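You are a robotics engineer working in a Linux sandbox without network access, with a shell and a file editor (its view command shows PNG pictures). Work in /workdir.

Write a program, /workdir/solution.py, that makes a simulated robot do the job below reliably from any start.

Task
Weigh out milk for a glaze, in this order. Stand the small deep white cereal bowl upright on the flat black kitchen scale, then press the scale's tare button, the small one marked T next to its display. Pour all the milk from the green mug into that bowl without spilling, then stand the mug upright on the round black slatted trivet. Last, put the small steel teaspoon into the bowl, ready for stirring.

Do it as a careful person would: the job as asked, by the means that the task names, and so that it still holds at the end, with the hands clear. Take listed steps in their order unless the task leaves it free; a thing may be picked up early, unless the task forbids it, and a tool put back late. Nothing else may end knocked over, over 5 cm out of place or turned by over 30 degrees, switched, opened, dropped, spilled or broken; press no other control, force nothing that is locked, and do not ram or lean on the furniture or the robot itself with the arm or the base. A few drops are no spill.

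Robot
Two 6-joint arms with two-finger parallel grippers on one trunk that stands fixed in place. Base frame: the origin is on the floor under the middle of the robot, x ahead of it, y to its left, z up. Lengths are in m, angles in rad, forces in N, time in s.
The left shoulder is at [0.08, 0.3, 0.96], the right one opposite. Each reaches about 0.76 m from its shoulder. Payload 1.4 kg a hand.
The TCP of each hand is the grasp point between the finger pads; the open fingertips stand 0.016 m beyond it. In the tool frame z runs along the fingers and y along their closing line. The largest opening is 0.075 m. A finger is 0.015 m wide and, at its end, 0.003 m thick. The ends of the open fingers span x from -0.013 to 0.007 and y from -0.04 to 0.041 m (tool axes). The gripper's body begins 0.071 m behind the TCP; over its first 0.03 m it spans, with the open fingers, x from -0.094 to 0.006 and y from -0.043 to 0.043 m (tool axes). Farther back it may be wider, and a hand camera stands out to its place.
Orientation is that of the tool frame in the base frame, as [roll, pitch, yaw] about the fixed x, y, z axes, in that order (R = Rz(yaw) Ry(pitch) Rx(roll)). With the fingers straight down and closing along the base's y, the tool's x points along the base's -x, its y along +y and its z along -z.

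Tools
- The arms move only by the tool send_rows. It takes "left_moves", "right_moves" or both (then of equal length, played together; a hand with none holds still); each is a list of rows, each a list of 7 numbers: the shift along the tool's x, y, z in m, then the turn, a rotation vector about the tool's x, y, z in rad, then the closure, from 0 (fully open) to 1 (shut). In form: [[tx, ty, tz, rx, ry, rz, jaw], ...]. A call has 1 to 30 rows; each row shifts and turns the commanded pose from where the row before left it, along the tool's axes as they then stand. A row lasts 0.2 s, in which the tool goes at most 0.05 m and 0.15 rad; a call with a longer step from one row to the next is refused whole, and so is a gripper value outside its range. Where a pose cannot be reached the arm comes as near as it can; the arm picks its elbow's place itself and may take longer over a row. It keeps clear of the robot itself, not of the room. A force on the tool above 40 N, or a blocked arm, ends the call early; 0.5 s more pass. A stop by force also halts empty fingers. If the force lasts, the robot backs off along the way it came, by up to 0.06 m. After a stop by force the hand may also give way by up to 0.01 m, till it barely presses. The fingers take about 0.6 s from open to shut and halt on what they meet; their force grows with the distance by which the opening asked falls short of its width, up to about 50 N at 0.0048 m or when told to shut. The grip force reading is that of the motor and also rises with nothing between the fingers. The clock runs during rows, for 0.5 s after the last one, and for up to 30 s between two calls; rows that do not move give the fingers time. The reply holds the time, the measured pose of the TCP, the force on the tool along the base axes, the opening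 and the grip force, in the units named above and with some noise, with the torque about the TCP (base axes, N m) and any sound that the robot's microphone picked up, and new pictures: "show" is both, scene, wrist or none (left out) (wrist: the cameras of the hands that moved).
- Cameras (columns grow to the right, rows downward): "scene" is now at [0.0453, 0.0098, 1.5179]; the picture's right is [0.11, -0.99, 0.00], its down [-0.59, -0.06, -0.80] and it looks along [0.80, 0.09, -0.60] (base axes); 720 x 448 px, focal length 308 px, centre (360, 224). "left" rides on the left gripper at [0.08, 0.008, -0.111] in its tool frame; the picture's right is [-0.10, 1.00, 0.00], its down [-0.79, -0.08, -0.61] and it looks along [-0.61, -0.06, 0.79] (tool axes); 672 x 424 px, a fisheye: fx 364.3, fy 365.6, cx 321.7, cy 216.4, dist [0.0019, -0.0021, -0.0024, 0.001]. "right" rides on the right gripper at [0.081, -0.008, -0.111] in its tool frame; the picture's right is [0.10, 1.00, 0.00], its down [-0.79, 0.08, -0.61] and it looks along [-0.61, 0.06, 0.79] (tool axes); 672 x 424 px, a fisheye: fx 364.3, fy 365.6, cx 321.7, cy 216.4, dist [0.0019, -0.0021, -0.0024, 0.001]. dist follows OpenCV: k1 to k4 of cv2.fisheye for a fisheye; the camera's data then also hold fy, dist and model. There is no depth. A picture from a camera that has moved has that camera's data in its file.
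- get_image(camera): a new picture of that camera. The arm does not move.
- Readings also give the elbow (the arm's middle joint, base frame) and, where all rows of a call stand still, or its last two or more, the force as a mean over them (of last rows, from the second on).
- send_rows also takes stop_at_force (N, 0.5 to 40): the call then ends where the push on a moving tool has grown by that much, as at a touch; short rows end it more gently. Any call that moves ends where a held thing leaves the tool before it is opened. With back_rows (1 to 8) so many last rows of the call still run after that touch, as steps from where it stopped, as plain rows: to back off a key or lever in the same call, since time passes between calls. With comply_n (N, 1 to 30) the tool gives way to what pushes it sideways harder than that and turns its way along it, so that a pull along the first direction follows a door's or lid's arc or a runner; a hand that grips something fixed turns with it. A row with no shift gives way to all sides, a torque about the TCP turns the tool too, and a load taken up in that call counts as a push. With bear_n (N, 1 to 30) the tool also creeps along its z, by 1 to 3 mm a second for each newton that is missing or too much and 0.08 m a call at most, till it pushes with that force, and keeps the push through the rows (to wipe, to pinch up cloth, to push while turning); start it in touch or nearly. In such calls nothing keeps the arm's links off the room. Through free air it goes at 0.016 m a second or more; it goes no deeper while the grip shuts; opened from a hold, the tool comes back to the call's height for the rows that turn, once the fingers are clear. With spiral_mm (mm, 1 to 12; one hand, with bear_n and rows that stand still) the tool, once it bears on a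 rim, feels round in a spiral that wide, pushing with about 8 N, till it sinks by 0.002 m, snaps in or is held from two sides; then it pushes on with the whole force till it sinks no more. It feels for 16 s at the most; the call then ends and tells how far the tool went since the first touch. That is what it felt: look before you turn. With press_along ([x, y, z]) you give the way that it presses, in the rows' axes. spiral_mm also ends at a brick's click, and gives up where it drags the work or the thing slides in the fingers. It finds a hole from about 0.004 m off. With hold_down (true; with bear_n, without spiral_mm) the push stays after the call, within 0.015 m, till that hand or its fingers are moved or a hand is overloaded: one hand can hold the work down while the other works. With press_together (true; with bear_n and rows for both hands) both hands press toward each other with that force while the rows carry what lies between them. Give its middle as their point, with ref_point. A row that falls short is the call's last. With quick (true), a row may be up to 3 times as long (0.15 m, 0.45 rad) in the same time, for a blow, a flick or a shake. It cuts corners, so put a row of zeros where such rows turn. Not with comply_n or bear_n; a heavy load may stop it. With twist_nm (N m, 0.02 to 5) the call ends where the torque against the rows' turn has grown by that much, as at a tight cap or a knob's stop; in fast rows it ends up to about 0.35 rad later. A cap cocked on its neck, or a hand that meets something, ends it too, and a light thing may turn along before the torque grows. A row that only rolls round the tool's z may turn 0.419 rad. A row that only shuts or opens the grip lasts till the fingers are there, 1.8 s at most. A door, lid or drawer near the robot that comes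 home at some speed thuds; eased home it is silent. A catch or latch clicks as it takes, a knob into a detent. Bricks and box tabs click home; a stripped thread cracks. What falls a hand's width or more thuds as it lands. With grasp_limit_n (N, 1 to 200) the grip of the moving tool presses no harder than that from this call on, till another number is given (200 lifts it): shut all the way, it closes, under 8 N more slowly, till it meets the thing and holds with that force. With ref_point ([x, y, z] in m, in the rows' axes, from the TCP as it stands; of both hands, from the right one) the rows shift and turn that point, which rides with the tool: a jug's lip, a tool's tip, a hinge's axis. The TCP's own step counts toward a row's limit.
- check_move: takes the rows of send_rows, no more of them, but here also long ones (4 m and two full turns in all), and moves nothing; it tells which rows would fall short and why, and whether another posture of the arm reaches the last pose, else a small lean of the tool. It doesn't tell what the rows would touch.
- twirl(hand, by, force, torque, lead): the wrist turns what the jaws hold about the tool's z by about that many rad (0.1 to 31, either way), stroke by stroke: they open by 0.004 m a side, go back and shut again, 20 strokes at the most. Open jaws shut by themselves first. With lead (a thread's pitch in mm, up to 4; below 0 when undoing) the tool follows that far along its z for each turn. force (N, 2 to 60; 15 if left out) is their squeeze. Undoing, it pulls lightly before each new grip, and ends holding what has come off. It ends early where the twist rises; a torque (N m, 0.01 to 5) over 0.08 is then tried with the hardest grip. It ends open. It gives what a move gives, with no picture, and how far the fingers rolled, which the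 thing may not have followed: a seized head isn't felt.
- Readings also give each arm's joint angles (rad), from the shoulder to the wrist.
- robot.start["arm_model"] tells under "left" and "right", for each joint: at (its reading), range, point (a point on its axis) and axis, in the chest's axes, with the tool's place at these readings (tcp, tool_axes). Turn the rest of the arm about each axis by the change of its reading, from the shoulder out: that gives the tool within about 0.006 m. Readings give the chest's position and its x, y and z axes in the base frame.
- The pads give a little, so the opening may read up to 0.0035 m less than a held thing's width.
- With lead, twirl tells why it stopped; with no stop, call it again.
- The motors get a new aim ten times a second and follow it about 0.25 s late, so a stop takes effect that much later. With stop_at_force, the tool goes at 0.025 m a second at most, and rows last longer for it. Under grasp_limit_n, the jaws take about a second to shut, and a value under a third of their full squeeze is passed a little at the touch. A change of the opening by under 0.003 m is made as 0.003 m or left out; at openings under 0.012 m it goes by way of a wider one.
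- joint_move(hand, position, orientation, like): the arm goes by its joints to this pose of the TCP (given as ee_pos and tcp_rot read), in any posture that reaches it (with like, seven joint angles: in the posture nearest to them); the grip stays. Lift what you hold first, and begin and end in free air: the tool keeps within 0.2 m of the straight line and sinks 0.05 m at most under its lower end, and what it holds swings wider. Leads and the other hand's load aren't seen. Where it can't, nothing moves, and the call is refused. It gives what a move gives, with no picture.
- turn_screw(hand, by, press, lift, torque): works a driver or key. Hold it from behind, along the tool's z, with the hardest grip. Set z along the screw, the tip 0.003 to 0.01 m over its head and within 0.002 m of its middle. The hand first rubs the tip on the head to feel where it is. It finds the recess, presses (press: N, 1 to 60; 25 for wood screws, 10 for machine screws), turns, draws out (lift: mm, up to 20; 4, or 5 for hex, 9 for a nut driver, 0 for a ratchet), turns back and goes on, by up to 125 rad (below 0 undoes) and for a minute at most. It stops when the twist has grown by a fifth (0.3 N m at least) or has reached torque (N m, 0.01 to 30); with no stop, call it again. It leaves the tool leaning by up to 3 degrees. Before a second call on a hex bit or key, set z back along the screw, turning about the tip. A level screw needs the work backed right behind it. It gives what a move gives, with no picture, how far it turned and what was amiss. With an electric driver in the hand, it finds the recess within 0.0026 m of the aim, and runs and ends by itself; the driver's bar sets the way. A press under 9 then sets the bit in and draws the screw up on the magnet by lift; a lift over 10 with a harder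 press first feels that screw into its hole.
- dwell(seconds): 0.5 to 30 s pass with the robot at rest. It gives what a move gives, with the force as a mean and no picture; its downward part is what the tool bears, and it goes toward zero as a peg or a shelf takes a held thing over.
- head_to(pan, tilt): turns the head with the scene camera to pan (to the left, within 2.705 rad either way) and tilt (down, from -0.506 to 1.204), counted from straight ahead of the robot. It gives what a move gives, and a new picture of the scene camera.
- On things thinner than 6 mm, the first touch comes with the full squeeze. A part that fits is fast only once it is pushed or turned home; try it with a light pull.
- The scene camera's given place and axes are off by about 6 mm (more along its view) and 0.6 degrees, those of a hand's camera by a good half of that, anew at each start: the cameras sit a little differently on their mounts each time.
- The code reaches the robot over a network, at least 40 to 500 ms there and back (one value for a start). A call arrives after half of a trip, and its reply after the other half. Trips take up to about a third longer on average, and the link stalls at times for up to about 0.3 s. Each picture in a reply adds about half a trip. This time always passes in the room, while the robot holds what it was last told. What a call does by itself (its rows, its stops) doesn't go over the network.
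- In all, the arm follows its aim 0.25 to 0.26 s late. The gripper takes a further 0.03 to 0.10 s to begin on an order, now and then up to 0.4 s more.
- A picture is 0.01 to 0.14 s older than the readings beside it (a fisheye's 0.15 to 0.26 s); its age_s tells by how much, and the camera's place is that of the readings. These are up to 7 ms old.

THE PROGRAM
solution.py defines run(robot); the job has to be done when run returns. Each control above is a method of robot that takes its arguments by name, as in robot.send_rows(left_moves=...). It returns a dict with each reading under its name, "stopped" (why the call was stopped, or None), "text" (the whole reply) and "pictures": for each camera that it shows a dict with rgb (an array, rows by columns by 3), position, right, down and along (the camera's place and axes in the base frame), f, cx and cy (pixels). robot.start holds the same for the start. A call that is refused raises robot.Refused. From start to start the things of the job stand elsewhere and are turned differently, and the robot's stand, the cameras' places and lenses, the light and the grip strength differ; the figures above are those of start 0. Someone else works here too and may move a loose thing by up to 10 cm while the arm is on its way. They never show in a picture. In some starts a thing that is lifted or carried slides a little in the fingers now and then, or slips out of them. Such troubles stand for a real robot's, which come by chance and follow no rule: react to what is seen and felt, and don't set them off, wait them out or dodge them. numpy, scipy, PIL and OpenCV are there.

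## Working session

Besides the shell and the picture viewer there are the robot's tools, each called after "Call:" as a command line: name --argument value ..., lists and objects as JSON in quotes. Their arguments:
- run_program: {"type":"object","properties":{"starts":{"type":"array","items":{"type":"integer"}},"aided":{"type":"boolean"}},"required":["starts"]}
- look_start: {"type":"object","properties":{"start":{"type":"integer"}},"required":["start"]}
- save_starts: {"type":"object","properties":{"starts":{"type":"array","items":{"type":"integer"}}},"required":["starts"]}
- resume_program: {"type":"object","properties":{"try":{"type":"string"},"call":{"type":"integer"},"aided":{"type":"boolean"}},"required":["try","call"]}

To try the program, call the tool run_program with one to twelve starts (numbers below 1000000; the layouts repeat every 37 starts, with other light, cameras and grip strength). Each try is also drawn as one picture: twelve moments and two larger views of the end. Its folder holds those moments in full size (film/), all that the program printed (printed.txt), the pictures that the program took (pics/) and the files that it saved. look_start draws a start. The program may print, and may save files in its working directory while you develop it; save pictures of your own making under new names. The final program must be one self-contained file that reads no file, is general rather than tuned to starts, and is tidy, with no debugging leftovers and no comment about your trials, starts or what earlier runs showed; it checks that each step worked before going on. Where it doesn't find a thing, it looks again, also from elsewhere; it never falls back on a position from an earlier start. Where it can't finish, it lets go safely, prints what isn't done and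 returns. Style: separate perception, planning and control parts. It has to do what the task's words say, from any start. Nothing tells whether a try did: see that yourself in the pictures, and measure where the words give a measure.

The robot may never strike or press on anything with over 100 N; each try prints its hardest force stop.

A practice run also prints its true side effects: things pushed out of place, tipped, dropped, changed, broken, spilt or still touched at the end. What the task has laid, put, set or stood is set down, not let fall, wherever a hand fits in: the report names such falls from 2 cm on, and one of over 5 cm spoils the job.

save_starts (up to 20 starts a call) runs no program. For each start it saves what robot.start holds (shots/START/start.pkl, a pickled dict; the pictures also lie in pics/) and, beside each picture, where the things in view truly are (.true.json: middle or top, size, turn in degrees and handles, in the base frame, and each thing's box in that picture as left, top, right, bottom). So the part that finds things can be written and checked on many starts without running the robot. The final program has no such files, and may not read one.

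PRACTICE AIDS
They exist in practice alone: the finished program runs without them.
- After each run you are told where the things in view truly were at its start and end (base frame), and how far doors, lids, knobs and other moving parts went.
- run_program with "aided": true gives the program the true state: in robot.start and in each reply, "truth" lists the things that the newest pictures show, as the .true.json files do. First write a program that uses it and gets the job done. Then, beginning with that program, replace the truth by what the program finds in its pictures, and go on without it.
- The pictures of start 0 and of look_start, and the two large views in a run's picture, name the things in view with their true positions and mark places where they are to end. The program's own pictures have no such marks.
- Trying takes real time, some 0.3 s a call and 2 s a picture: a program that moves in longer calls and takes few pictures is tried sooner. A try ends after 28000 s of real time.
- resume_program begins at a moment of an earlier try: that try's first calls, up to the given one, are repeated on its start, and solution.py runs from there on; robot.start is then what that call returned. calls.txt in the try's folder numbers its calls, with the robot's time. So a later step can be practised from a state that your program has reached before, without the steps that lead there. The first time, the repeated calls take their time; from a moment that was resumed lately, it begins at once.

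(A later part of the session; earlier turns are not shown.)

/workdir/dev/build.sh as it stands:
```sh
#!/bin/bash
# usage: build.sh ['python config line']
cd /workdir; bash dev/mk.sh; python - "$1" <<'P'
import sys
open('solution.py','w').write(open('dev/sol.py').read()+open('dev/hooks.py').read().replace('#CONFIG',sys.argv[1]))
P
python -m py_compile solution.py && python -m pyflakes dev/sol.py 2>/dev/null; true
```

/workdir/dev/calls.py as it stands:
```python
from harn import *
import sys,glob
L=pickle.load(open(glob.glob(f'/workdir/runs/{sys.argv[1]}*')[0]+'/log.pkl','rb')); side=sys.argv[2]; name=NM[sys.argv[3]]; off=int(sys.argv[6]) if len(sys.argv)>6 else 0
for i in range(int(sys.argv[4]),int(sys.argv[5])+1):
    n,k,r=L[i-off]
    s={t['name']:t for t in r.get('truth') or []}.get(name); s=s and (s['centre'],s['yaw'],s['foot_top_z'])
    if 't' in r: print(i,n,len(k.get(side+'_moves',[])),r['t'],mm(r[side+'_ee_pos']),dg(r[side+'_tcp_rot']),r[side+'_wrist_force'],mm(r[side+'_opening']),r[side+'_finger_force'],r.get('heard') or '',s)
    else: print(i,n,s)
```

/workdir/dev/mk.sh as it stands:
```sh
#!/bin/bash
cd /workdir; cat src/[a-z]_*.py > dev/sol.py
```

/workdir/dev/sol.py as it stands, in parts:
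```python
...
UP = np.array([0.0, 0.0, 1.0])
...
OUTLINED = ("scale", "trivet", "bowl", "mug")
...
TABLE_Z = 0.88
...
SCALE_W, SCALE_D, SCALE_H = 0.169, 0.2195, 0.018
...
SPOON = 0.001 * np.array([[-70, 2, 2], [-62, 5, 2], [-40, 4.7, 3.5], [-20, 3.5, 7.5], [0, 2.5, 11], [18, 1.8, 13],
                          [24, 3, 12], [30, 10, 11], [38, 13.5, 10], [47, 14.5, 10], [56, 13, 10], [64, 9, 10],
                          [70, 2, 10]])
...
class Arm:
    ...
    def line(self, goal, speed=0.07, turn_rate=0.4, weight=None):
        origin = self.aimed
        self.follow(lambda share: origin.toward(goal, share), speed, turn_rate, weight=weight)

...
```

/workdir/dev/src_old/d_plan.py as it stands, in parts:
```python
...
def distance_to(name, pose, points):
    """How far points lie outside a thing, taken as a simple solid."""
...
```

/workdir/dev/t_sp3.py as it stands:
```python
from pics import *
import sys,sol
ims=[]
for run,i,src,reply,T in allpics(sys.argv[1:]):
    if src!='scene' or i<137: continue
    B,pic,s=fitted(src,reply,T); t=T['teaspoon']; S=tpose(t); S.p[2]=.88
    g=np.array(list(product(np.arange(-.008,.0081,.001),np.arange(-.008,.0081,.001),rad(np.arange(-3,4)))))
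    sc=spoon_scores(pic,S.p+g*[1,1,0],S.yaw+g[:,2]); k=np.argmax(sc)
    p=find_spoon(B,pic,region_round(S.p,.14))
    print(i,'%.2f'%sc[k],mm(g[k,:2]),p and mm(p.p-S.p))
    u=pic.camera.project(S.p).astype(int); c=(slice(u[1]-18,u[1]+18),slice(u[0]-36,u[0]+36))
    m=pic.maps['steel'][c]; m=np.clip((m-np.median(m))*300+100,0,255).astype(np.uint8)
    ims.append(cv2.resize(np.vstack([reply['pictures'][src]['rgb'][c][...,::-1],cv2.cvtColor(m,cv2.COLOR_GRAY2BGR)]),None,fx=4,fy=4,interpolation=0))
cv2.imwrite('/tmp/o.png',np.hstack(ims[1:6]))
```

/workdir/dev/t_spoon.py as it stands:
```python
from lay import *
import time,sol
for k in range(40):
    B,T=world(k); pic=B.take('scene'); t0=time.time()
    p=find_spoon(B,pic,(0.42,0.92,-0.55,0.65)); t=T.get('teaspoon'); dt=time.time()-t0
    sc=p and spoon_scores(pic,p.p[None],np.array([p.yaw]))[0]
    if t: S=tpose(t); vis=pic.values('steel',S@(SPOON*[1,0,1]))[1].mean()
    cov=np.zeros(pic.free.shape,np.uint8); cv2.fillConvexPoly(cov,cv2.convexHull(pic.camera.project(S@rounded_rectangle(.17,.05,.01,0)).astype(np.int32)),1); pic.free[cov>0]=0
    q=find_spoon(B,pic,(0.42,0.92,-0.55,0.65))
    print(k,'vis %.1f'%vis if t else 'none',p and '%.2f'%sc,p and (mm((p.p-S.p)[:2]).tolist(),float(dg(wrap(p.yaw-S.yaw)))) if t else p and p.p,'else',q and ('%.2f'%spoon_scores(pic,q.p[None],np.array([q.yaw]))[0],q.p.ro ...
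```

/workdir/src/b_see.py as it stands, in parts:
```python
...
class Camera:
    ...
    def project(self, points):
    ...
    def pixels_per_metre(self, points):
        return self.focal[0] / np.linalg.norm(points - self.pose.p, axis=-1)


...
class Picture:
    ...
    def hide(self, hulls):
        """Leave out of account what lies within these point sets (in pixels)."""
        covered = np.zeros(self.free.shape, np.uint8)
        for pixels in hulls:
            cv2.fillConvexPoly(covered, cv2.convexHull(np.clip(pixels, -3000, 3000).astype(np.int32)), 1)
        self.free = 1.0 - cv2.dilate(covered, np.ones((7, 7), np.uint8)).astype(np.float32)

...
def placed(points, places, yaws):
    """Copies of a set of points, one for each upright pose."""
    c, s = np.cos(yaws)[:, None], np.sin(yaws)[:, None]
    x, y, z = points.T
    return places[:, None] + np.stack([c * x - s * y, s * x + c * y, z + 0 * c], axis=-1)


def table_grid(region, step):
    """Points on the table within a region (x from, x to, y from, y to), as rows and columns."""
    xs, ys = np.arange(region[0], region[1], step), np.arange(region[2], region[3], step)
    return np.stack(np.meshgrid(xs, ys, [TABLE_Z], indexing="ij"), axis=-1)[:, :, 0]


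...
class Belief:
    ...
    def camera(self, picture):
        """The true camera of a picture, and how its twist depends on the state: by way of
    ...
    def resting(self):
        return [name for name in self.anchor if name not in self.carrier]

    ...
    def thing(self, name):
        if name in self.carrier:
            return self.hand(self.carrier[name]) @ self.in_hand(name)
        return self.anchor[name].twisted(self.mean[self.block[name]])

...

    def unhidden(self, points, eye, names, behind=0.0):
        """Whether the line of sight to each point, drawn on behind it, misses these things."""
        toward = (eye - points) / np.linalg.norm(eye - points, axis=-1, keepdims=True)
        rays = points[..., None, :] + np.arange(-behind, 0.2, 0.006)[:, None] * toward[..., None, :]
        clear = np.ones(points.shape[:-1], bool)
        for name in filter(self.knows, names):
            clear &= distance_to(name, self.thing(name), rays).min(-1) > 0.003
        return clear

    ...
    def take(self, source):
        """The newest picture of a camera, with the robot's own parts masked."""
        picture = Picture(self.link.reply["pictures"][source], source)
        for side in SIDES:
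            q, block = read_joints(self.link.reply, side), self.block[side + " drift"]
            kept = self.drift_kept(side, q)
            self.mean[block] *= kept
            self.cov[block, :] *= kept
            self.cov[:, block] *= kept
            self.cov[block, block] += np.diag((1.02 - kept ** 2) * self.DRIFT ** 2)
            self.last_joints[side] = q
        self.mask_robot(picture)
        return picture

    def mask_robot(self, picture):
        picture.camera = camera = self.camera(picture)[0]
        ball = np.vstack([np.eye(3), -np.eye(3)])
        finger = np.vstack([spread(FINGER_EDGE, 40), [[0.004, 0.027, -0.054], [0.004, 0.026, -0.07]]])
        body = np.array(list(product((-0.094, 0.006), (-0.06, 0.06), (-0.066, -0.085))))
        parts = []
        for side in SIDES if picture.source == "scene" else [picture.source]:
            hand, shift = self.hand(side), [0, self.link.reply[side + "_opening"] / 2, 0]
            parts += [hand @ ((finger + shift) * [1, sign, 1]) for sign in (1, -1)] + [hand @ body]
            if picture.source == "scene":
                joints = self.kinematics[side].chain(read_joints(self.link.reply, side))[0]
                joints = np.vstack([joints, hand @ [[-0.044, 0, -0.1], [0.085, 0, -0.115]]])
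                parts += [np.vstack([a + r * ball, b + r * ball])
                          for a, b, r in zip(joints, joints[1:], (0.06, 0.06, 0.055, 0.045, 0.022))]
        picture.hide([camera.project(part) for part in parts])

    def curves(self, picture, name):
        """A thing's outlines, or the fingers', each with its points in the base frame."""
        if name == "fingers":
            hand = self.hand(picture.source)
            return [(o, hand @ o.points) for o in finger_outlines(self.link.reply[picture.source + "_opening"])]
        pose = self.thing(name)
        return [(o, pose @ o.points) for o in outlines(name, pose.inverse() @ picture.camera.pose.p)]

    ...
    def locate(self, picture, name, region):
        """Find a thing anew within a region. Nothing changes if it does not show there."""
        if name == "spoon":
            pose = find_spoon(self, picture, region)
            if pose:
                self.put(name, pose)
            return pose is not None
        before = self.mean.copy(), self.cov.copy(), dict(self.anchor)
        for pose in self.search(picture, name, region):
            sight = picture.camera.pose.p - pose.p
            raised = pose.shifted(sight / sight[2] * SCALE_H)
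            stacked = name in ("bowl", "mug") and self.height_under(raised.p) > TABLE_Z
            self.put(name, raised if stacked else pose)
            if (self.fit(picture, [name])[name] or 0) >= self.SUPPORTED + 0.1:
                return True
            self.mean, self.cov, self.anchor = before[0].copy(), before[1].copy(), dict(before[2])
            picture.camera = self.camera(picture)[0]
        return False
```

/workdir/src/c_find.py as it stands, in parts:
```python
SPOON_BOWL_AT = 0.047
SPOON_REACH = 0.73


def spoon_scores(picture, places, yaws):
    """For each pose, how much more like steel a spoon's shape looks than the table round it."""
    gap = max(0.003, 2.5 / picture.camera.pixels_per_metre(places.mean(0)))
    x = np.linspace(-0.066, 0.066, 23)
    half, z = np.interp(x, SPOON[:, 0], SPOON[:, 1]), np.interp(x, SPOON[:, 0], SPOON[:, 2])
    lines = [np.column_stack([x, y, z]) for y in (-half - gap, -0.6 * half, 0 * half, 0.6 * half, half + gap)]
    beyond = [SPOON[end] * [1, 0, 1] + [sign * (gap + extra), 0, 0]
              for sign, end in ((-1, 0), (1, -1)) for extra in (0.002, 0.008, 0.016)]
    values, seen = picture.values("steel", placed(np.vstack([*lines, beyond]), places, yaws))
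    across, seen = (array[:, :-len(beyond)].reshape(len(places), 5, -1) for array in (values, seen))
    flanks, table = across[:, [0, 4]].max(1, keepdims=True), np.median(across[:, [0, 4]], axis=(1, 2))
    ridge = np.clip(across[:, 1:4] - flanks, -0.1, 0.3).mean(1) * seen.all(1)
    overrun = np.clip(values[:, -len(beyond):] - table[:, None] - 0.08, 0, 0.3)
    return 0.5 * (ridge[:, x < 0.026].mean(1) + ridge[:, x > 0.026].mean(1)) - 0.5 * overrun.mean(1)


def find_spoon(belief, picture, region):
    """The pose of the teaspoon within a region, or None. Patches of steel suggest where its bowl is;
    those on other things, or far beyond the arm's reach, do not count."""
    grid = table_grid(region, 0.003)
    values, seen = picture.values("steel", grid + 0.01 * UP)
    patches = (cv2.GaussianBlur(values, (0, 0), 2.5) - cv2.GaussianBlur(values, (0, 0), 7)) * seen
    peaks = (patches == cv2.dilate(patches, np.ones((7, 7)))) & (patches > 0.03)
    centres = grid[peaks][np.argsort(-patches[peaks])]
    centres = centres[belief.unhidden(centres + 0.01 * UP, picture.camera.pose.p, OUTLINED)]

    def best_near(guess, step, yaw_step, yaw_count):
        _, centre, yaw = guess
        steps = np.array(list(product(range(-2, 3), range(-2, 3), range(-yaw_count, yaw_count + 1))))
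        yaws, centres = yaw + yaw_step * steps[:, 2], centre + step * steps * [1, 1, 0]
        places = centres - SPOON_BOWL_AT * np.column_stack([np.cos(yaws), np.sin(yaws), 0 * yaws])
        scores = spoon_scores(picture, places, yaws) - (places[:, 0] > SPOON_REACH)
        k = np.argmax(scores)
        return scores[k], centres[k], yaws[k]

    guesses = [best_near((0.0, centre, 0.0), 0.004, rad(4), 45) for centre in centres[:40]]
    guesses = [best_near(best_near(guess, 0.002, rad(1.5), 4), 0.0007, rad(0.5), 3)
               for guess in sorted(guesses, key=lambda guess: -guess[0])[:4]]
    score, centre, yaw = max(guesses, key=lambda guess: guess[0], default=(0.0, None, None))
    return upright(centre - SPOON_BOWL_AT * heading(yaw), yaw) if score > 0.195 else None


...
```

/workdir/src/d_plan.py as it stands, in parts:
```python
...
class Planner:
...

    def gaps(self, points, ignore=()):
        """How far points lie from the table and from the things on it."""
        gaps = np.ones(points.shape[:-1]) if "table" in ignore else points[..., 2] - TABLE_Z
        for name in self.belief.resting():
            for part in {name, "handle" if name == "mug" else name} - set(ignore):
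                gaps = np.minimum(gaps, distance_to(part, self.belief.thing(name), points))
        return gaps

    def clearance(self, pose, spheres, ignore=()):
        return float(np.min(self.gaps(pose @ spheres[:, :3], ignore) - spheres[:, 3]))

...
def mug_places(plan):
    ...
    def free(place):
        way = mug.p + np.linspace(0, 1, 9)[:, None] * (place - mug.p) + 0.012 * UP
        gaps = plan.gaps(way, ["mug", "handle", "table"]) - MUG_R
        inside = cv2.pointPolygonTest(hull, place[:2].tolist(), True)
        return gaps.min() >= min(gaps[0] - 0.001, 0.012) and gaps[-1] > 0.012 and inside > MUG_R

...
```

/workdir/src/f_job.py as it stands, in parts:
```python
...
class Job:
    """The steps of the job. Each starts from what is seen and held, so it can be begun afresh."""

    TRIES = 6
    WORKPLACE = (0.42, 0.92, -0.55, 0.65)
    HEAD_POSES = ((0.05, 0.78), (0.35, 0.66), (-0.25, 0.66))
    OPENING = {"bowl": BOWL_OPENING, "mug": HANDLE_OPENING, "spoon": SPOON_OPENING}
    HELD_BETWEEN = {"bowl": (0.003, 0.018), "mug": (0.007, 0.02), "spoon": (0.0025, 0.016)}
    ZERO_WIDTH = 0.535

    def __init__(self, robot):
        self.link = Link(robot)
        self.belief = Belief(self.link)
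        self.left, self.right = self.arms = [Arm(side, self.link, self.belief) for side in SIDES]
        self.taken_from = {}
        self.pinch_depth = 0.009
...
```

View /tmp/o.png

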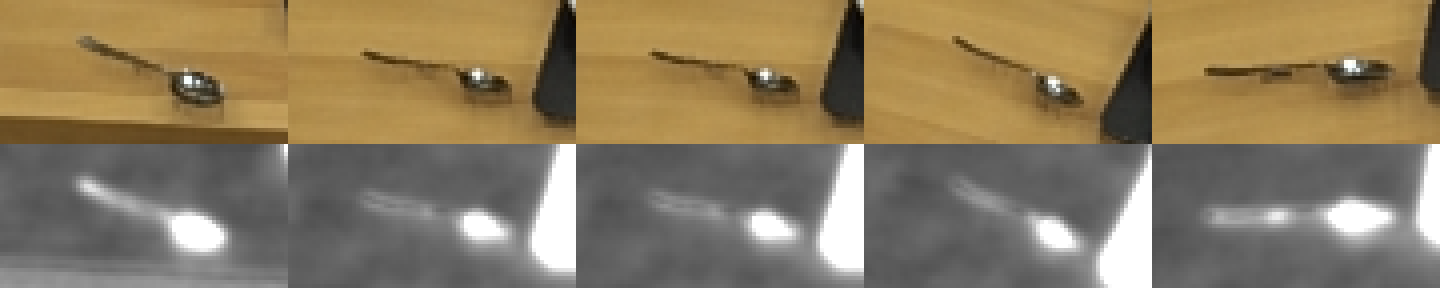

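```bash
cd /workdir; python - <<'E'
p='src/c_find.py'; s=open(p).read()
a=s.index('def spoon_scores'); b=s.index('    def best_near')
s=s[:a]+'''def spoon_scores(picture, places, yaws):
    """For each pose, how much a spoon's shape stands out from the table round it, as steel or as a
    dark line. Shapes that run on beyond the spoon's ends count less."""
    gap = max(0.003, 2.5 / picture.camera.pixels_per_metre(places.mean(0)))
    x = np.linspace(-0.066, 0.066, 23)
    half, z = np.interp(x, SPOON[:, 0], SPOON[:, 1]), np.interp(x, SPOON[:, 0], SPOON[:, 2])
    lines = [np.column_stack([x, y, z]) for y in (-half - gap, -0.6 * half, 0 * half, 0.6 * half, half + gap)]
    beyond = [SPOON[end] * [1, 0, 1] + [sign * (gap + extra), 0, 0]
              for sign, end in ((-1, 0), (1, -1)) for extra in (0.002, 0.008, 0.016)]
    points, count = placed(np.vstack([*lines, beyond]), places, yaws), len(beyond)
    ridge, overrun = -0.1, 0.0
    for kind in ("steel", "dark"):
        values, seen = picture.values(kind, points)
        across = values[:, :-count].reshape(len(places), 5, -1)
        flanks = across[:, [0, 4]]
        ridge = np.clip(across[:, 1:4] - flanks.max(1, keepdims=True), ridge, 0.3)
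        overrun = np.clip(values[:, -count:] - np.median(flanks, axis=(1, 2))[:, None] - 0.08, overrun, 0.3)
    ridge = ridge.mean(1) * seen[:, :-count].reshape(across.shape).all(1)
    handle, bowl = ridge[:, x < 0.026].mean(1), ridge[:, x > 0.026].mean(1)
    return 0.5 * (handle + bowl) - 0.7 * (overrun * seen[:, -count:]).mean(1)


def find_spoon(picture, region):
    """The pose of the teaspoon within a region, or None. Patches of steel suggest where its bowl is;
    what lies far beyond the arm's reach does not count."""
    grid = table_grid(region, 0.003)
    values, seen = picture.values("steel", grid + 0.01 * UP)
    patches = (cv2.GaussianBlur(values, (0, 0), 2.5) - cv2.GaussianBlur(values, (0, 0), 7)) * seen
    peaks = (patches == cv2.dilate(patches, np.ones((7, 7)))) & (patches > 0.03)
    centres = grid[peaks][np.argsort(-patches[peaks])]

'''+s[b:]
s=s.replace("score > 0.195","score > SPOON_SCORE").replace("SPOON_REACH = 0.73\n","SPOON_REACH = 0.73\nSPOON_SCORE = 0.1\n")
open(p,'w').write(s)
p='src/b_see.py'; s=open(p).read()
s=s.replace('''    def mask_robot(self, picture):
''','''    def mask(self, picture, things=()):
        """Hide the robot's own parts in a picture, and these things with them."""
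''').replace("self.mask_robot(","self.mask(")
s=s.replace('''        picture.hide([camera.project(part) for part in parts])
''','''        for name in filter(self.knows, things):
            for _, points in self.curves(picture, name):
                parts.append(np.vstack([points, points - SCALE_H * UP * (name != "mug")]))
        picture.hide([camera.project(part) for part in parts])
''')
s=s.replace('''            pose = find_spoon(self, picture, region)
''','''            self.mask(picture, OUTLINED)
            pose = find_spoon(picture, region)
''')
open(p,'w').write(s)
E
dev/build.sh; cd dev; sed -i 's/p=find_spoon(B,pic,/B.mask(pic,OUTLINED); p=find_spoon(pic,/; s/q=find_spoon(B,pic,/q=find_spoon(pic,/' t_spoon.py t_sp3.py; sed -i 's/; t=T\[.teaspoon.\]/; B.mask(pic,OUTLINED); t=T["teaspoon"]/' t_sp3.py;  OMP_NUM_THREADS=1 python t_sp3.py 015; OMP_NUM_THREADS=1 python t_spoon.py | cut -c1-100
```

```text
137 0.25 [ 1. -1.] [ 0.8 -1.1  0. ]
138 0.25 [ 1. -1.] [ 0.8 -1.1  0. ]
146 0.19 [-1.  2.] [-0.3  2.6  0. ]
147 0.19 [-1.  2.] [-0.7  2.8  0. ]
148 0.20 [-1.  2.] [-0.6  2.5  0. ]
149 0.24 [-3. -1.] [-3.2 -2.2  0. ]
164 0.25 [-1. -1.] [-0.4 -0.4  0. ]
165 0.25 [-1. -1.] [-0.4 -0.8  0. ]
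166 0.25 [-1.  0.] [-0.7 -0.6  0. ]
167 0.27 [-2. -1.] [-1.6 -1.3  0. ]
180 0.23 [-1. -1.] [-0.2 -0.   0. ]
0 vis 1.0 0.28 ([4.5, 7.0], 1.0) else ('0.16', array([0.44, 0.05, 0.88])) 1.0
1 vis 0.3 0.15 ([-10.9, -0.7], 174.5) else ('0.14', array([0.42, 0.09, 0.88])) 0.7
2 vis 1.0 0.28 ([-5.6, -2.4], 1.0) else ('0.13', array([0.47, 0.05, 0.88])) 0.8
3 vis 0.8 0.19 ([-6.0, -18.4], -1.5) else ('0.16', array([0.42, 0.08, 0.88])) 0.9
4 vis 1.0 0.29 ([-0.4, -6.3], 0.0) else ('0.15', array([0.43, 0.09, 0.88])) 1.0
5 vis 1.0 0.27 ([-10.9, -2.6], 0.0) else ('0.16', array([0.42, 0.09, 0.88])) 1.0
6 vis 1.0 0.29 ([-2.4, -8.7], 1.0) else ('0.19', array([0.48, 0.7 , 0.88])) 1.1
7 vis 1.0 0.28 ([-1.1, -0.4], -0.0) else ('0.15', array([0.43, 0.1 , 0.88])) 0.9
8 vis 0.8 0.21 ([-11.6, -12.8], 173.0) else ('0.16', array([0.42, 0.04, 0.88])) 0.8
9 vis 1.0 0.22 ([3.9, -1.7], -1.0) else ('0.14', array([0.42, 0.07, 0.88])) 1.0
10 vis 1.0 0.28 ([-6.3, -0.3], 0.5) else ('0.15', array([0.42, 0.1 , 0.88])) 1.0
11 vis 1.0 0.28 ([1.2, 1.4], -2.5) else ('0.14', array([0.44, 0.7 , 0.88])) 1.0
12 vis 0.9 0.26 ([-5.6, 8.0], -0.5) else ('0.15', array([0.42, 0.06, 0.88])) 0.8
13 vis 1.0 0.28 ([-4.7, -1.1], 2.0) else ('0.16', array([0.43, 0.1 , 0.88])) 0.9
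14 vis 1.0 0.28 ([-10.0, 10.3], 0.0) else ('0.14', array([0.42, 0.1 , 0.88])) 1.0
15 vis 1.0 0.27 ([-5.6, -9.0], 0.5) else ('0.17', array([0.43, 0.09, 0.88])) 1.0
16 vis 1.0 0.25 ([3.9, 0.5], -0.5) else ('0.16', array([0.43, 0.06, 0.88])) 1.1
17 vis 1.0 0.23 ([-16.9, -9.3], -0.5) else ('0.15', array([0.42, 0.1 , 0.88])) 1.1
18 vis 1.0 0.27 ([-9.4, -11.2], 0.0) else ('0.15', array([0.4 , 0.03, 0.88])) 0.9
19 vis 1.0 0.28 ([-5.0, -10.6], 0.5) else ('0.15', array([0.43, 0.09, 0.88])) 1.2
20 vis 1.0 0.27 ([-5.1, 9.5], -0.5) else ('0.15', array([0.43, 0.68, 0.88])) 1.1
21 vis 1.0 0.27 ([-0.9, 4.4], 1.5) else ('0.17', array([0.43, 0.1 , 0.88])) 1.0
22 vis 1.0 0.28 ([-8.9, 0.4], 0.5) else ('0.15', array([0.42, 0.06, 0.88])) 0.9
23 vis 1.0 0.29 ([11.1, -2.7], -1.5) else ('0.14', array([0.44, 0.14, 0.88])) 1.0
24 vis 1.0 0.27 ([-14.6, -12.0], 0.5) else ('0.16', array([0.42, 0.02, 0.88])) 1.0
25 vis 1.0 0.19 ([0.3, 3.7], -174.5) else ('0.14', array([0.43, 0.1 , 0.88])) 0.7
26 vis 1.0 0.29 ([-8.8, -9.0], 1.5) else ('0.14', array([0.42, 0.09, 0.88])) 1.0
27 vis 1.0 0.28 ([-1.4, -4.3], -0.5) else ('0.15', array([0.43, 0.09, 0.88])) 1.0
28 vis 1.0 0.27 ([-1.0, -2.9], 1.5) else ('0.16', array([0.43, 0.06, 0.88])) 0.8
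29 vis 1.0 0.28 ([-6.9, 3.0], 1.0) else ('0.18', array([0.41, 0.29, 0.88])) 1.0
30 vis 1.0 0.27 ([4.0, 13.8], -0.5) else ('0.15', array([0.43, 0.11, 0.88])) 1.1
31 vis 1.0 0.27 ([0.6, -0.4], 0.0) else ('0.16', array([0.43, 0.06, 0.88])) 1.0
32 vis 1.0 0.17 ([2.9, -5.9], -175.0) else ('0.16', array([0.43, 0.09, 0.88])) 1.1
33 vis 1.0 0.18 ([-126.2, 114.0], -1.5) else ('0.18', array([0.43, 0.29, 0.88])) 1.0
34 vis 1.0 0.28 ([-3.5, -7.7], 1.5) else ('0.19', array([0.42, 0.27, 0.88])) 1.0
35 vis 0.5 0.15 ([-83.4, -210.0], 152.0) else ('0.15', array([0.43, 0.06, 0.88])) 0.7
36 vis 1.0 0.24 ([-8.0, -0.8], -1.0) else ('0.16', array([0.46, 0.05, 0.88])) 0.8
37 vis 1.0 0.28 ([7.6, 1.0], 2.0) else ('0.14', array([0.49, 0.1 , 0.88])) 1.0
38 vis 0.4 0.15 ([-7.0, -70.9], -4.5) else ('0.13', array([0.42, 0.1 , 0.88])) 0.9
39 vis 1.0 0.29 ([-4.2, 11.7], 1.0) else ('0.14', array([0.45, 0.04, 0.88])) 1.1
```

```bash
cd /workdir; python - <<'E'
p='src/c_find.py'; s=open(p).read()
a=s.index('def spoon_scores'); b=s.index('    def best_near')
s=s[:a]+'''def spoon_scores(belief, picture, places, yaws):
    """For each pose, how much a spoon's shape stands out from the table round it, as steel or as a
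    dark line. Shapes that run on beyond the spoon's ends count less."""
    gap = max(0.003, 2.5 / picture.camera.pixels_per_metre(places.mean(0)))
    x = np.linspace(-0.066, 0.066, 23)
    half, z = np.interp(x, SPOON[:, 0], SPOON[:, 1]), np.interp(x, SPOON[:, 0], SPOON[:, 2])
    lines = [np.column_stack([x, y, z]) for y in (-half - gap, -0.6 * half, 0 * half, 0.6 * half, half + gap)]
    ends = [SPOON[end] * [1, 0, 1] + [sign * (gap + extra), 0, 0]
            for sign, end in ((-1, 0), (1, -1)) for extra in (0.002, 0.008, 0.016)]
    shape, beyond = placed(np.vstack(lines), places, yaws), placed(np.array(ends), places, yaws)
    ridge, overrun = -0.1, 0.0
    for kind in ("steel", "dark"):
        across, seen = (array.reshape(len(places), 5, -1) for array in picture.values(kind, shape))
        flanks = across[:, [0, 4]]
        ridge = np.clip(across[:, 1:4] - flanks.max(1, keepdims=True), ridge, 0.3)
        table = np.median(flanks, axis=(1, 2))[:, None]
        overrun = np.clip(picture.values(kind, beyond)[0] - table - 0.08, overrun, 0.3)
    ridge = ridge.mean(1) * seen.all(1)
    overrun *= belief.gaps(beyond, ["table", "spoon"]) > 0.012
    return 0.5 * (ridge[:, x < 0.026].mean(1) + ridge[:, x > 0.026].mean(1)) - 0.7 * overrun.mean(1)


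def find_spoon(belief, picture, region):
    """The pose of the teaspoon within a region, or None. Patches of steel amid wood suggest where its
    bowl is; those on other things, or far beyond the arm's reach, do not count."""
    grid = table_grid(region, 0.003)
    (steel, seen), (glaze, _) = (picture.values(kind, grid + 0.01 * UP) for kind in ("steel", "glaze"))
    patches = (cv2.GaussianBlur(steel, (0, 0), 2.5) - cv2.GaussianBlur(steel, (0, 0), 7)) * seen
    amid_wood = cv2.GaussianBlur(glaze, (0, 0), 9) > -0.36
    peaks = (patches == cv2.dilate(patches, np.ones((7, 7)))) & (patches > 0.03) & amid_wood
    centres = grid[peaks][np.argsort(-patches[peaks])]
    centres = centres[belief.unhidden(centres + 0.01 * UP, picture.camera.pose.p, OUTLINED)]

'''+s[b:]
s=s.replace("spoon_scores(picture, places, yaws) -","spoon_scores(belief, picture, places, yaws) -")
open(p,'w').write(s)
p='src/b_see.py'; s=open(p).read()
s=s.replace('''    def mask(self, picture, things=()):
        """Hide the robot's own parts in a picture, and these things with them."""
''','''    def mask_robot(self, picture):
''').replace("self.mask(picture)","self.mask_robot(picture)")
s=s.replace('''        for name in filter(self.knows, things):
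            for _, points in self.curves(picture, name):
                parts.append(np.vstack([points, points - SCALE_H * UP * (name != "mug")]))
''','')
s=s.replace('''            self.mask(picture, OUTLINED)
            pose = find_spoon(picture, region)
''','''            pose = find_spoon(self, picture, region)
''')
s=s.replace('''    def unhidden(self''','''    def gaps(self, points, ignore=()):
        """How far points lie from the table and from the things on it."""
        gaps = np.ones(points.shape[:-1]) if "table" in ignore else points[..., 2] - TABLE_Z
        for name in self.resting():
            for part in {name, "handle" if name == "mug" else name} - set(ignore):
                gaps = np.minimum(gaps, distance_to(part, self.thing(name), points))
        return gaps

    def unhidden(self''')
open(p,'w').write(s)
p='src/d_plan.py'; s=open(p).read()
a=s.index('    def gaps(self'); b=s.index('    def clearance')
s=s[:a]+s[b:]
s=s.replace("self.gaps(pose","self.belief.gaps(pose").replace("plan.gaps(","plan.belief.gaps(")
open(p,'w').write(s)
p='dev/hooks.py'; s=open(p).read()
s=s.replace("spoon_scores(pic,","spoon_scores(self,pic,")
open(p,'w').write(s)
E
dev/build.sh; cd dev; sed -i 's/B.mask(pic,OUTLINED); //g; s/find_spoon(pic,/find_spoon(B,pic,/g; s/spoon_scores(pic,/spoon_scores(B,pic,/g' t_spoon.py t_sp3.py; sed -i "s/,'else',/,'wood %.2f'%np.mean(pic.values('glaze',S@circle(.04,0,30)+.047*S.R[:,0])[0]),'else',/" t_spoon.py; OMP_NUM_THREADS=1 python t_sp3.py 015; OMP_NUM_THREADS=1 python t_spoon.py | cut -c1-110
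```

```text
137 0.25 [ 1. -1.] [ 0.8 -1.1  0. ]
138 0.25 [ 1. -1.] [ 0.8 -1.1  0. ]
146 0.19 [-1.  2.] [-0.9  1.3  0. ]
147 0.19 [-1.  2.] [-0.9  1.3  0. ]
148 0.20 [-1.  1.] [-0.6  1.8  0. ]
149 0.24 [-3. -1.] [-3.2 -2.2  0. ]
164 0.25 [-1. -2.] [-0.4 -1.1  0. ]
165 0.25 [-1. -3.] [-1.1 -2.7  0. ]
166 0.25 [-1. -2.] [-1.1 -1.7  0. ]
167 0.27 [-2. -1.] [-1.6 -1.3  0. ]
180 0.23 [-1. -2.] [-1.1 -1.4  0. ]
0 vis 1.0 0.28 ([4.5, 7.0], 1.0) wood -0.18 else ('0.13', array([ 0.65, -0.22,  0.88])) 1.2
1 vis 0.3 0.16 ([58.4, -471.8], 78.5) wood -0.15 else ('0.16', array([ 0.62, -0.21,  0.88])) 0.8
2 vis 1.0 0.28 ([-5.6, -2.4], 1.0) wood -0.21 else ('0.12', array([0.46, 0.02, 0.88])) 0.8
3 vis 0.8 0.15 ([19.2, -99.4], 174.0) wood -0.26 else ('0.13', array([0.42, 0.05, 0.88])) 0.9
4 vis 1.0 0.29 ([-0.4, -6.3], 0.0) wood -0.25 else ('0.11', array([0.56, 0.33, 0.88])) 0.8
5 vis 1.0 0.27 ([-10.9, -2.6], 0.0) wood -0.21 else ('0.16', array([0.56, 0.08, 0.88])) 1.1
6 vis 1.0 0.29 ([-2.4, -8.7], 1.0) wood -0.25 else ('0.17', array([0.48, 0.71, 0.88])) 0.9
7 vis 1.0 0.28 ([-1.1, -0.4], -0.0) wood -0.13 else ('0.15', array([0.43, 0.1 , 0.88])) 1.0
8 vis 0.8 0.14 ([-94.7, -190.3], 4.0) wood -0.20 else ('0.14', array([0.42, 0.01, 0.88])) 0.6
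9 vis 1.0 0.27 ([4.4, -9.0], 0.5) wood -0.23 else ('0.14', array([0.43, 0.58, 0.88])) 0.6
10 vis 1.0 0.28 ([-6.3, -0.3], 0.5) wood -0.27 else ('0.11', array([0.59, 0.33, 0.88])) 0.9
11 vis 1.0 0.28 ([1.2, 1.4], -2.5) wood -0.30 else ('0.12', array([0.71, 0.04, 0.88])) 0.6
12 vis 0.9 0.17 ([4.6, -15.2], -170.0) wood -0.25 else ('0.17', array([ 0.58, -0.24,  0.88])) 0.8
13 vis 1.0 0.28 ([-4.7, -1.1], 2.0) wood -0.22 else ('0.15', array([0.43, 0.06, 0.88])) 0.8
14 vis 1.0 0.28 ([-10.0, 10.3], 0.0) wood -0.27 else ('0.13', array([0.72, 0.48, 0.88])) 1.0
15 vis 1.0 0.27 ([-5.6, -9.0], 0.5) wood -0.24 else ('0.16', array([0.43, 0.06, 0.88])) 1.1
16 vis 1.0 0.25 ([3.9, 0.5], -0.5) wood -0.23 else ('0.16', array([0.43, 0.06, 0.88])) 0.9
17 vis 1.0 0.23 ([-16.9, -9.3], -0.5) wood -0.24 else ('0.16', array([0.57, 0.23, 0.88])) 1.2
18 vis 1.0 0.27 ([-9.4, -11.3], 0.0) wood -0.28 else ('0.11', array([0.68, 0.23, 0.88])) 0.6
19 vis 1.0 0.28 ([-5.0, -10.6], 0.5) wood -0.22 else ('0.17', array([ 0.67, -0.32,  0.88])) 1.0
20 vis 1.0 0.27 ([-5.1, 9.5], -0.5) wood -0.24 else ('0.15', array([0.43, 0.68, 0.88])) 0.8
21 vis 1.0 0.27 ([-0.9, 4.4], 1.5) wood -0.23 else ('0.11', array([ 0.41, -0.18,  0.88])) 1.0
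22 vis 1.0 0.28 ([-8.9, 0.4], 0.5) wood -0.26 else ('0.15', array([0.72, 0.42, 0.88])) 0.9
23 vis 1.0 0.29 ([11.1, -2.7], -1.5) wood -0.21 else ('0.17', array([ 0.68, -0.27,  0.88])) 1.2
24 vis 1.0 0.27 ([-14.6, -12.0], 0.5) wood -0.26 else ('0.16', array([0.55, 0.06, 0.88])) 0.9
25 vis 1.0 0.26 ([1.2, 5.8], 0.0) wood -0.17 else ('0.14', array([0.43, 0.1 , 0.88])) 0.7
26 vis 1.0 0.29 ([-8.8, -9.0], 1.5) wood -0.22 else ('0.15', array([0.73, 0.46, 0.88])) 1.0
27 vis 1.0 0.28 ([-1.4, -4.3], -0.5) wood -0.26 else ('0.14', array([0.43, 0.06, 0.88])) 0.9
28 vis 1.0 0.28 ([0.2, -2.3], 0.5) wood -0.26 else ('0.16', array([0.43, 0.06, 0.88])) 0.6
29 vis 1.0 0.28 ([-6.9, 3.0], 1.0) wood -0.23 else ('0.13', array([0.46, 0.67, 0.88])) 0.6
30 vis 1.0 0.27 ([4.0, 13.8], -0.5) wood -0.24 else ('0.15', array([0.44, 0.68, 0.88])) 0.8
31 vis 1.0 0.28 ([0.8, -2.3], 1.0) wood -0.24 else ('0.16', array([0.43, 0.06, 0.88])) 1.1
32 vis 1.0 0.25 ([3.3, 0.2], 1.5) wood -0.24 else ('0.13', array([ 0.63, -0.14,  0.88])) 0.9
33 vis 1.0 0.29 ([5.7, -2.0], 0.5) wood -0.23 else ('0.18', array([0.43, 0.29, 0.88])) 0.8
34 vis 1.0 0.28 ([-3.5, -7.7], 1.5) wood -0.25 else ('0.19', array([0.42, 0.27, 0.88])) 0.7
35 vis 0.5 0.13 ([51.1, -10.3], -67.5) wood -0.29 else ('0.11', array([0.64, 0.38, 0.88])) 0.4
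36 vis 1.0 0.24 ([-8.0, -0.8], -1.0) wood -0.25 else None 0.5
37 vis 1.0 0.28 ([7.6, 1.0], 2.0) wood -0.22 else ('0.14', array([0.49, 0.07, 0.88])) 0.9
38 vis 0.4 0.13 ([-134.8, -185.1], -3.5) wood -0.15 else ('0.13', array([0.43, 0.08, 0.88])) 0.9
39 vis 1.0 0.29 ([-4.2, 11.7], 1.0) wood -0.30 else None 0.6
```

```bash
cd /workdir; python - <<'E'
p='src/c_find.py'; s=open(p).read()
s=s.replace('''    (steel, seen), (glaze, _) = (picture.values(kind, grid + 0.01 * UP) for kind in ("steel", "glaze"))
''','''    steel, seen = picture.values("steel", grid + 0.01 * UP)
''').replace('''    amid_wood = cv2.GaussianBlur(glaze, (0, 0), 9) > -0.36
''','').replace(" & amid_wood","").replace('''Patches of steel amid wood suggest where its
    bowl is; those''','''Patches of steel suggest where its bowl is;
    those''').replace("SPOON_SCORE = 0.1\n","SPOON_SCORE = 0.15\n")
open(p,'w').write(s)
p='src/f_job.py'; s=open(p).read()
s=s.replace('"spoon": (0.0025, 0.016)','"spoon": (0.0006, 0.016)')
open(p,'w').write(s)
E
ls runs/015_start7/ck*; dev/build.sh "Job.TRIES=3; RESUME='/workdir/runs/015_start7/ck_146_lay_spoon.pkl'"
```

```text
runs/015_start7/ck_000_begin.pkl
runs/015_start7/ck_004_stand_bowl.pkl
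runs/015_start7/ck_040_press_tare.pkl
runs/015_start7/ck_057_pour_milk.pkl
runs/015_start7/ck_122_stand_mug.pkl
runs/015_start7/ck_137_lay_spoon.pkl
runs/015_start7/ck_146_lay_spoon.pkl
runs/015_start7/ck_164_lay_spoon.pkl
```

Call:
resume_program --try "015_start7" --call 146 --aided true

```text
start 7: the program ran to its end; ended at 292 s after 42 calls; force stops 0; side effects: none; picture: runs/016_start7/film.png
truly, at the start (base frame, m): cereal bowl middle [0.685, 0.355, 0.914], turned 6.0 degrees; kitchen scale middle [0.68, 0.135, 0.889], turned -90.0 degrees; kitchen scale tare button middle [0.594, 0.08, 0.899], slid to -0.0 (shut 0.0, open 0.002); mug middle [0.641, -0.026, 0.927], turned -158.0 degrees; trivet middle [0.714, -0.228, 0.889], turned -180.0 degrees; teaspoon middle [0.523, 0.307, 0.887], turned -115.0 degrees
truly, at the end (base frame, m): cereal bowl middle [0.665, 0.125, 0.932], turned -17.0 degrees; kitchen scale middle [0.68, 0.135, 0.889], turned -90.0 degrees; kitchen scale tare button middle [0.594, 0.08, 0.899], slid to -0.0 (shut 0.0, open 0.002); mug middle [0.693, -0.228, 0.945], turned -177.0 degrees; trivet middle [0.714, -0.228, 0.889], turned -180.0 degrees; teaspoon middle [0.648, 0.298, 0.887], turned -93.0 degrees
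truly, parts that move: kitchen scale tare button slides from 0 (shut) to 2 (open) mm: -0 at the start, -0 to 1.4 on the way, -0 at the end; cutlery drawer slides from 0 (shut) to 400 (open) mm: 0 at the start, 0 to 0 on the way, 0 at the end
] -3.2 trivet [-11.4, 9.0] spoon [-17.6, 10.9] 2.0
[160   246] ===== lay_spoon
[160   246] take_spoon
[160   246]  survey spoon bowl
[161   247]   scene {'scale': 0.72, 'trivet': 1.0, 'bowl': 0.94, 'mug': 0.54} | scale [-7.6, 5.6] 0.3 bowl [-6.4, 5.2] mug [-8.3, 9.0] -3.2 trivet [-11.5, 9.0] spoon [-17.6, 10.9] 2.0
[161   247]   locate spoon True [620.1, 312.9, 880.0] -107.0 0.19 | scale [-7.6, 5.6] 0.3 bowl [-6.4, 5.2] mug [-8.3, 9.0] -3.2 trivet [-11.5, 9.0] spoon [-7.9, 9.9] 1.0
[161   247]  plan_spoon_grasp pitch 63.3 (0.1s)
[163   251]  left {} hand [0.0, 0.0, 0.0] 0.0 | scale [-7.6, 5.6] 0.3 bowl [-6.4, 5.2] mug [-8.3, 9.0] -3.2 trivet [-11.5, 9.0] spoon [-7.9, 9.9] 1.0
[163   251]  locate spoon True [618.4, 308.6, 880.0] -105.5 0.27 | scale [-7.6, 5.6] 0.3 bowl [-6.4, 5.2] mug [-8.3, 9.0] -3.2 trivet [-11.5, 9.0] spoon [-9.6, 5.6] 2.5
[163   251]  plan_spoon_grasp pitch 59.1 (0.1s)
[167   258]  lift left spoon 0.0
Setback: the spoon is not in the fingers.
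[168   259] recover
[169   260]  withdraw left
[173   268]  survey
[174   269]   scene {'scale': 0.73, 'trivet': 1.0, 'bowl': 0.94, 'mug': 0.57} | scale [-7.6, 5.5] 0.3 bowl [-6.4, 5.2] mug [-8.4, 9.0] -3.2 trivet [-11.6, 9.0] spoon [-21.6, 7.6] -7.5
[174   269] ===== lay_spoon
[174   269] take_spoon
[174   269]  survey spoon bowl
[175   270]   scene {'scale': 0.75, 'trivet': 1.0, 'bowl': 0.94, 'mug': 0.57} | scale [-7.7, 5.5] 0.3 bowl [-6.4, 5.2] mug [-8.4, 9.0] -3.2 trivet [-11.7, 9.1] spoon [-21.6, 7.6] -7.5
[175   270]   locate spoon True [631.3, 306.8, 880.0] -100.5 0.24 | scale [-7.7, 5.5] 0.3 bowl [-6.4, 5.2] mug [-8.4, 9.0] -3.2 trivet [-11.7, 9.1] spoon [-8.7, 5.8] -2.5
[175   270]  plan_spoon_grasp pitch 59.1 (0.1s)
[177   274]  left {'scale': 1.0} hand [0.2, 0.4, 0.4] 0.1 | scale [-7.6, 5.5] 0.3 bowl [-6.4, 5.2] mug [-8.4, 9.0] -3.2 trivet [-11.7, 9.1] spoon [-8.7, 5.8] -2.5
[177   274]  locate spoon True [629.7, 306.1, 880.0] -99.5 0.30 | scale [-7.6, 5.5] 0.3 bowl [-6.4, 5.2] mug [-8.4, 9.0] -3.2 trivet [-11.7, 9.1] spoon [-10.3, 5.1] -1.5
[177   274]  plan_spoon_grasp pitch 59.1 (0.1s)
[181   281]  lift left spoon 0.0
Setback: the spoon is not in the fingers.
[182   282] give_up
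[182   282] recover
[183   284]  withdraw left
[187   291]  survey
[188   292]   scene {'scale': 0.73, 'trivet': 1.0, 'bowl': 0.94, 'mug': 0.56} | scale [-7.7, 5.5] 0.3 bowl [-6.4, 5.2] mug [-8.5, 9.0] -3.2 trivet [-11.7, 9.1] spoon [-18.3, 8.1] -6.5
Not done: put the teaspoon into the bowl.
[188   292] cpu 3
```

```bash
cd /workdir/dev; python calls.py 016 left spoon 147 183 146 | cut -c1-190; cat /workdir/runs/013_start7/solution.py | grep -n "spoon" | head -20; cat spoonshape.py | head -30
```

```text
147 head_to 0 222.5 [ 312.6  401.7 1065.5] [ 179.6   30.7 -163.6] [-1.0, -1.0, -0.5] 75.0 0.1  ([0.62, 0.306, 0.887], -108.0, [0.877, 0.898])
148 send_rows 14 226.5 [615.8 305.1 941.7] [-151.3  -17.3 -101.4] [-8.3, -2.1, -2.1] 75.0 0.0  ([0.62, 0.306, 0.887], -108.0, [0.877, 0.898])
149 get_image ([0.62, 0.306, 0.887], -108.0, [0.877, 0.898])
150 send_rows 2 228.4 [616.3 304.8 942.1] [-151.2  -17.3 -101.4] [-2.4, -0.1, -0.9] 31.5 0.0  ([0.62, 0.306, 0.887], -108.0, [0.877, 0.898])
151 send_rows 6 230.2 [622.3 341.7 912. ] [-152.2  -17.4 -100.3] [-5.5, -3.2, 1.2] 31.5 0.0  ([0.62, 0.306, 0.887], -108.0, [0.877, 0.898])
152 send_rows 6 232.0 [622.4 340.2 907.1] [-150.3  -19.3 -101.4] [5.9, 2.8, 6.9] 31.5 0.1  ([0.62, 0.306, 0.887], -108.0, [0.877, 0.898])
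153 send_rows 6 233.8 [621.9 340.9 905.9] [-150.4  -19.2 -101.3] [-2.9, 0.3, 6.1] 31.5 0.1  ([0.62, 0.306, 0.887], -108.0, [0.877, 0.898])
154 send_rows 2 234.9 [620.2 342.8 899.2] [-151.9  -18.3 -100.4] [-8.1, -2.0, 4.4] 0.0 35.1  ([0.624, 0.304, 0.887], -107.0, [0.877, 0.897])
155 send_rows 2 236.8 [629.5 343.  909.3] [-148.4  -18.4 -101.7] [1.4, -0.2, 0.1] 31.9 0.0  ([0.628, 0.303, 0.887], -108.0, [0.877, 0.898])
156 send_rows 8 239.0 [600.4 358.9 938.5] [-148.1  -18.8 -101.8] [-0.9, -0.6, -1.8] 31.9 0.2  ([0.628, 0.303, 0.887], -108.0, [0.877, 0.898])
157 send_rows 14 242.4 [ 298.5  408.9 1042.3] [-177.    33.4 -162.3] [3.9, 2.2, 4.1] 31.9 0.1  ([0.628, 0.303, 0.887], -108.0, [0.877, 0.898])
158 joint_move 0 243.3 [ 313.2  402.2 1064.7] [ 179.7   30.6 -163.9] [-3.5, -1.3, -4.8] 31.9 0.1  ([0.628, 0.303, 0.887], -108.0, [0.877, 0.898])
159 send_rows 2 244.9 [ 313.2  402.4 1064.9] [ 179.8   30.6 -163.9] [0.6, 0.8, 0.0] 74.7 0.2  ([0.628, 0.303, 0.887], -108.0, [0.877, 0.898])
160 head_to 0 246.0 [ 313.2  402.4 1064.9] [ 179.8   30.6 -163.9] [0.3, 0.4, 0.4] 74.7 0.1  ([0.628, 0.303, 0.887], -108.0, [0.877, 0.898])
161 head_to 0 247.1 [ 313.2  402.4 1064.9] [ 179.8   30.6 -163.9] [0.3, -0.4, 0.4] 74.7 0.0  ([0.628, 0.303, 0.887], -108.0, [0.877, 0.898])
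162 send_rows 14 250.8 [623.7 301.9 943.9] [-152.5  -10.4  -97.5] [-7.8, -1.2, -2.1] 74.7 0.1  ([0.628, 0.303, 0.887], -108.0, [0.877, 0.898])
163 get_image ([0.628, 0.303, 0.887], -108.0, [0.877, 0.898])
164 send_rows 2 252.5 [624.8 301.8 944.7] [-152.4  -10.4  -97.4] [-8.1, -1.2, -1.5] 31.7 0.0  ([0.628, 0.303, 0.887], -108.0, [0.877, 0.898])
165 send_rows 6 254.3 [630.3 336.6 912.7] [-152.1  -17.4  -99.8] [-11.9, -4.7, -2.3] 31.7 0.1  ([0.628, 0.303, 0.887], -108.0, [0.877, 0.898])
166 send_rows 6 256.1 [630.2 335.4 907.8] [-150.5  -19.5 -100.8] [6.4, 3.3, 5.8] 31.7 0.0  ([0.628, 0.303, 0.887], -108.0, [0.877, 0.898])
167 send_rows 6 257.9 [629.8 335.4 906.2] [-150.6  -19.1 -100.6] [-0.7, 0.9, 6.2] 31.7 0.1  ([0.628, 0.303, 0.887], -108.0, [0.877, 0.898])
168 send_rows 2 259.1 [628.4 337.2 902.7] [-151.5  -18.8 -100.1] [-1.4, 0.1, 5.0] 0.0 40.8  ([0.637, 0.301, 0.887], -95.0, [0.876, 0.899])
169 send_rows 2 260.3 [638.1 338.4 907.5] [-148.6  -17.5 -101.2] [5.6, 1.9, 6.9] 31.7 0.0  ([0.64, 0.301, 0.887], -98.0, [0.876, 0.899])
170 send_rows 8 262.4 [614.1 349.3 942. ] [-152.   -18.1 -100.1] [4.5, 1.6, -0.2] 31.9 0.1  ([0.64, 0.301, 0.887], -98.0, [0.876, 0.899])
171 send_rows 14 265.8 [ 310.4  401.5 1066. ] [ 179.8   30.  -163.8] [3.0, 1.2, 2.7] 31.9 0.0  ([0.64, 0.301, 0.887], -98.0, [0.876, 0.899])
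172 joint_move 0 266.6 [ 310.4  400.8 1064.4] [ 179.8   29.8 -163.9] [-1.8, -0.5, -2.1] 31.9 0.0  ([0.64, 0.301, 0.887], -98.0, [0.876, 0.899])
173 send_rows 2 267.8 [ 311.7  401.4 1065.1] [ 179.7   30.2 -163.9] [0.3, 0.4, 0.1] 75.0 0.1  ([0.64, 0.301, 0.887], -98.0, [0.876, 0.899])
174 head_to 0 268.9 [ 311.7  401.4 1065.1] [ 179.7   30.2 -163.9] [-0.3, -0.3, -1.0] 75.0 0.1  ([0.64, 0.301, 0.887], -98.0, [0.876, 0.899])
175 head_to 0 270.0 [ 311.7  401.4 1065.1] [ 179.7   30.2 -163.9] [-0.1, -1.1, 0.3] 75.0 0.1  ([0.64, 0.301, 0.887], -98.0, [0.876, 0.899])
176 send_rows 15 273.9 [636.1 296.3 944.5] [-151.3  -17.7  -94.7] [-13.6, -3.5, -2.2] 75.0 0.0  ([0.64, 0.301, 0.887], -98.0, [0.876, 0.899])
177 get_image ([0.64, 0.301, 0.887], -98.0, [0.876, 0.899])
178 send_rows 2 275.7 [635.9 296.  941.9] [-151.5  -17.8  -94.6] [-1.9, 0.3, 0.1] 32.5 0.1  ([0.64, 0.301, 0.887], -98.0, [0.876, 0.899])
179 send_rows 6 277.6 [638.6 334.8 913.5] [-152.   -17.4  -97.7] [2.6, -0.6, 0.9] 32.5 0.0  ([0.64, 0.301, 0.887], -98.0, [0.876, 0.899])
180 send_rows 6 279.3 [637.5 332.8 908.5] [-151.1  -19.2  -98.5] [5.0, 2.5, 5.6] 32.5 0.0  ([0.64, 0.301, 0.887], -98.0, [0.876, 0.899])
181 send_rows 6 281.1 [636.9 333.3 906.9] [-150.7  -19.1  -98.6] [-3.1, -0.5, 5.0] 32.5 0.0  ([0.64, 0.301, 0.887], -98.0, [0.876, 0.899])
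182 send_rows 2 282.3 [636.1 334.8 903.9] [-151.1  -18.7  -98.3] [-3.5, -0.4, 4.2] 0.0 36.5  ([0.644, 0.298, 0.887], -93.0, [0.876, 0.899])
183 send_rows 2 283.5 [644.3 336.5 907.7] [-149.1  -17.6  -98.6] [-5.5, -1.9, 3.9] 31.7 0.0  ([0.648, 0.298, 0.887], -93.0, [0.877, 0.898])
20:        t=robot.truth['teaspoon']; c=np.array([*t['centre'][:2],TABLE_Z]); print(t)
from x import *
s,t=pickle.load(open('/workdir/ck/t7.pkl','rb')); B=s.B; L=load('013_start7')
T=t['teaspoon']; off=B.thing('scale').p-tpose(t['kitchen scale']).p; print(off)
S=upright(np.array([*T['centre'][:2],TABLE_Z])+off,rad(T['yaw'])); rows=[]
last=None
for i,(n,k,r) in enumerate(L):
    if 't' in r: last=r
    if i in(33,37,41,45,49):
        pic=Picture({**last,**r},'left'); B.last_joints={}; cam=B.camera(pic)[0]; rgb=r['pictures']['left']['rgb'][...,::-1]
        u=np.arange(-.085,.085,.000125)
        if i<40: v=np.arange(.022,-.022,-.000125); P=np.stack([*np.meshgrid(u,v),np.full((len(v),len(u)),.006)],-1)
        else: v=np.arange(.022,-.006,-.000125); a,b=np.meshgrid(u,v); P=np.stack([a,0*a,b],-1)
        im=sample(np.ascontiguousarray(rgb),cam.project(S@P)).copy()
        for x in range(-80,81,10): cv2.line(im,(int((x+85)*8),0),(int((x+85)*8),12),(255,0,0)); cv2.putText(im,str(x),(int((x+85)*8),22),0,.4,(255,0,0))
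        for y in(0,5,10,15): im[int((22-y)*8),::6]=(0,0,255) if y==0 else (255,255,0)
        rows.append(im)
cv2.imwrite('/tmp/m.png',np.vstack(rows))
```

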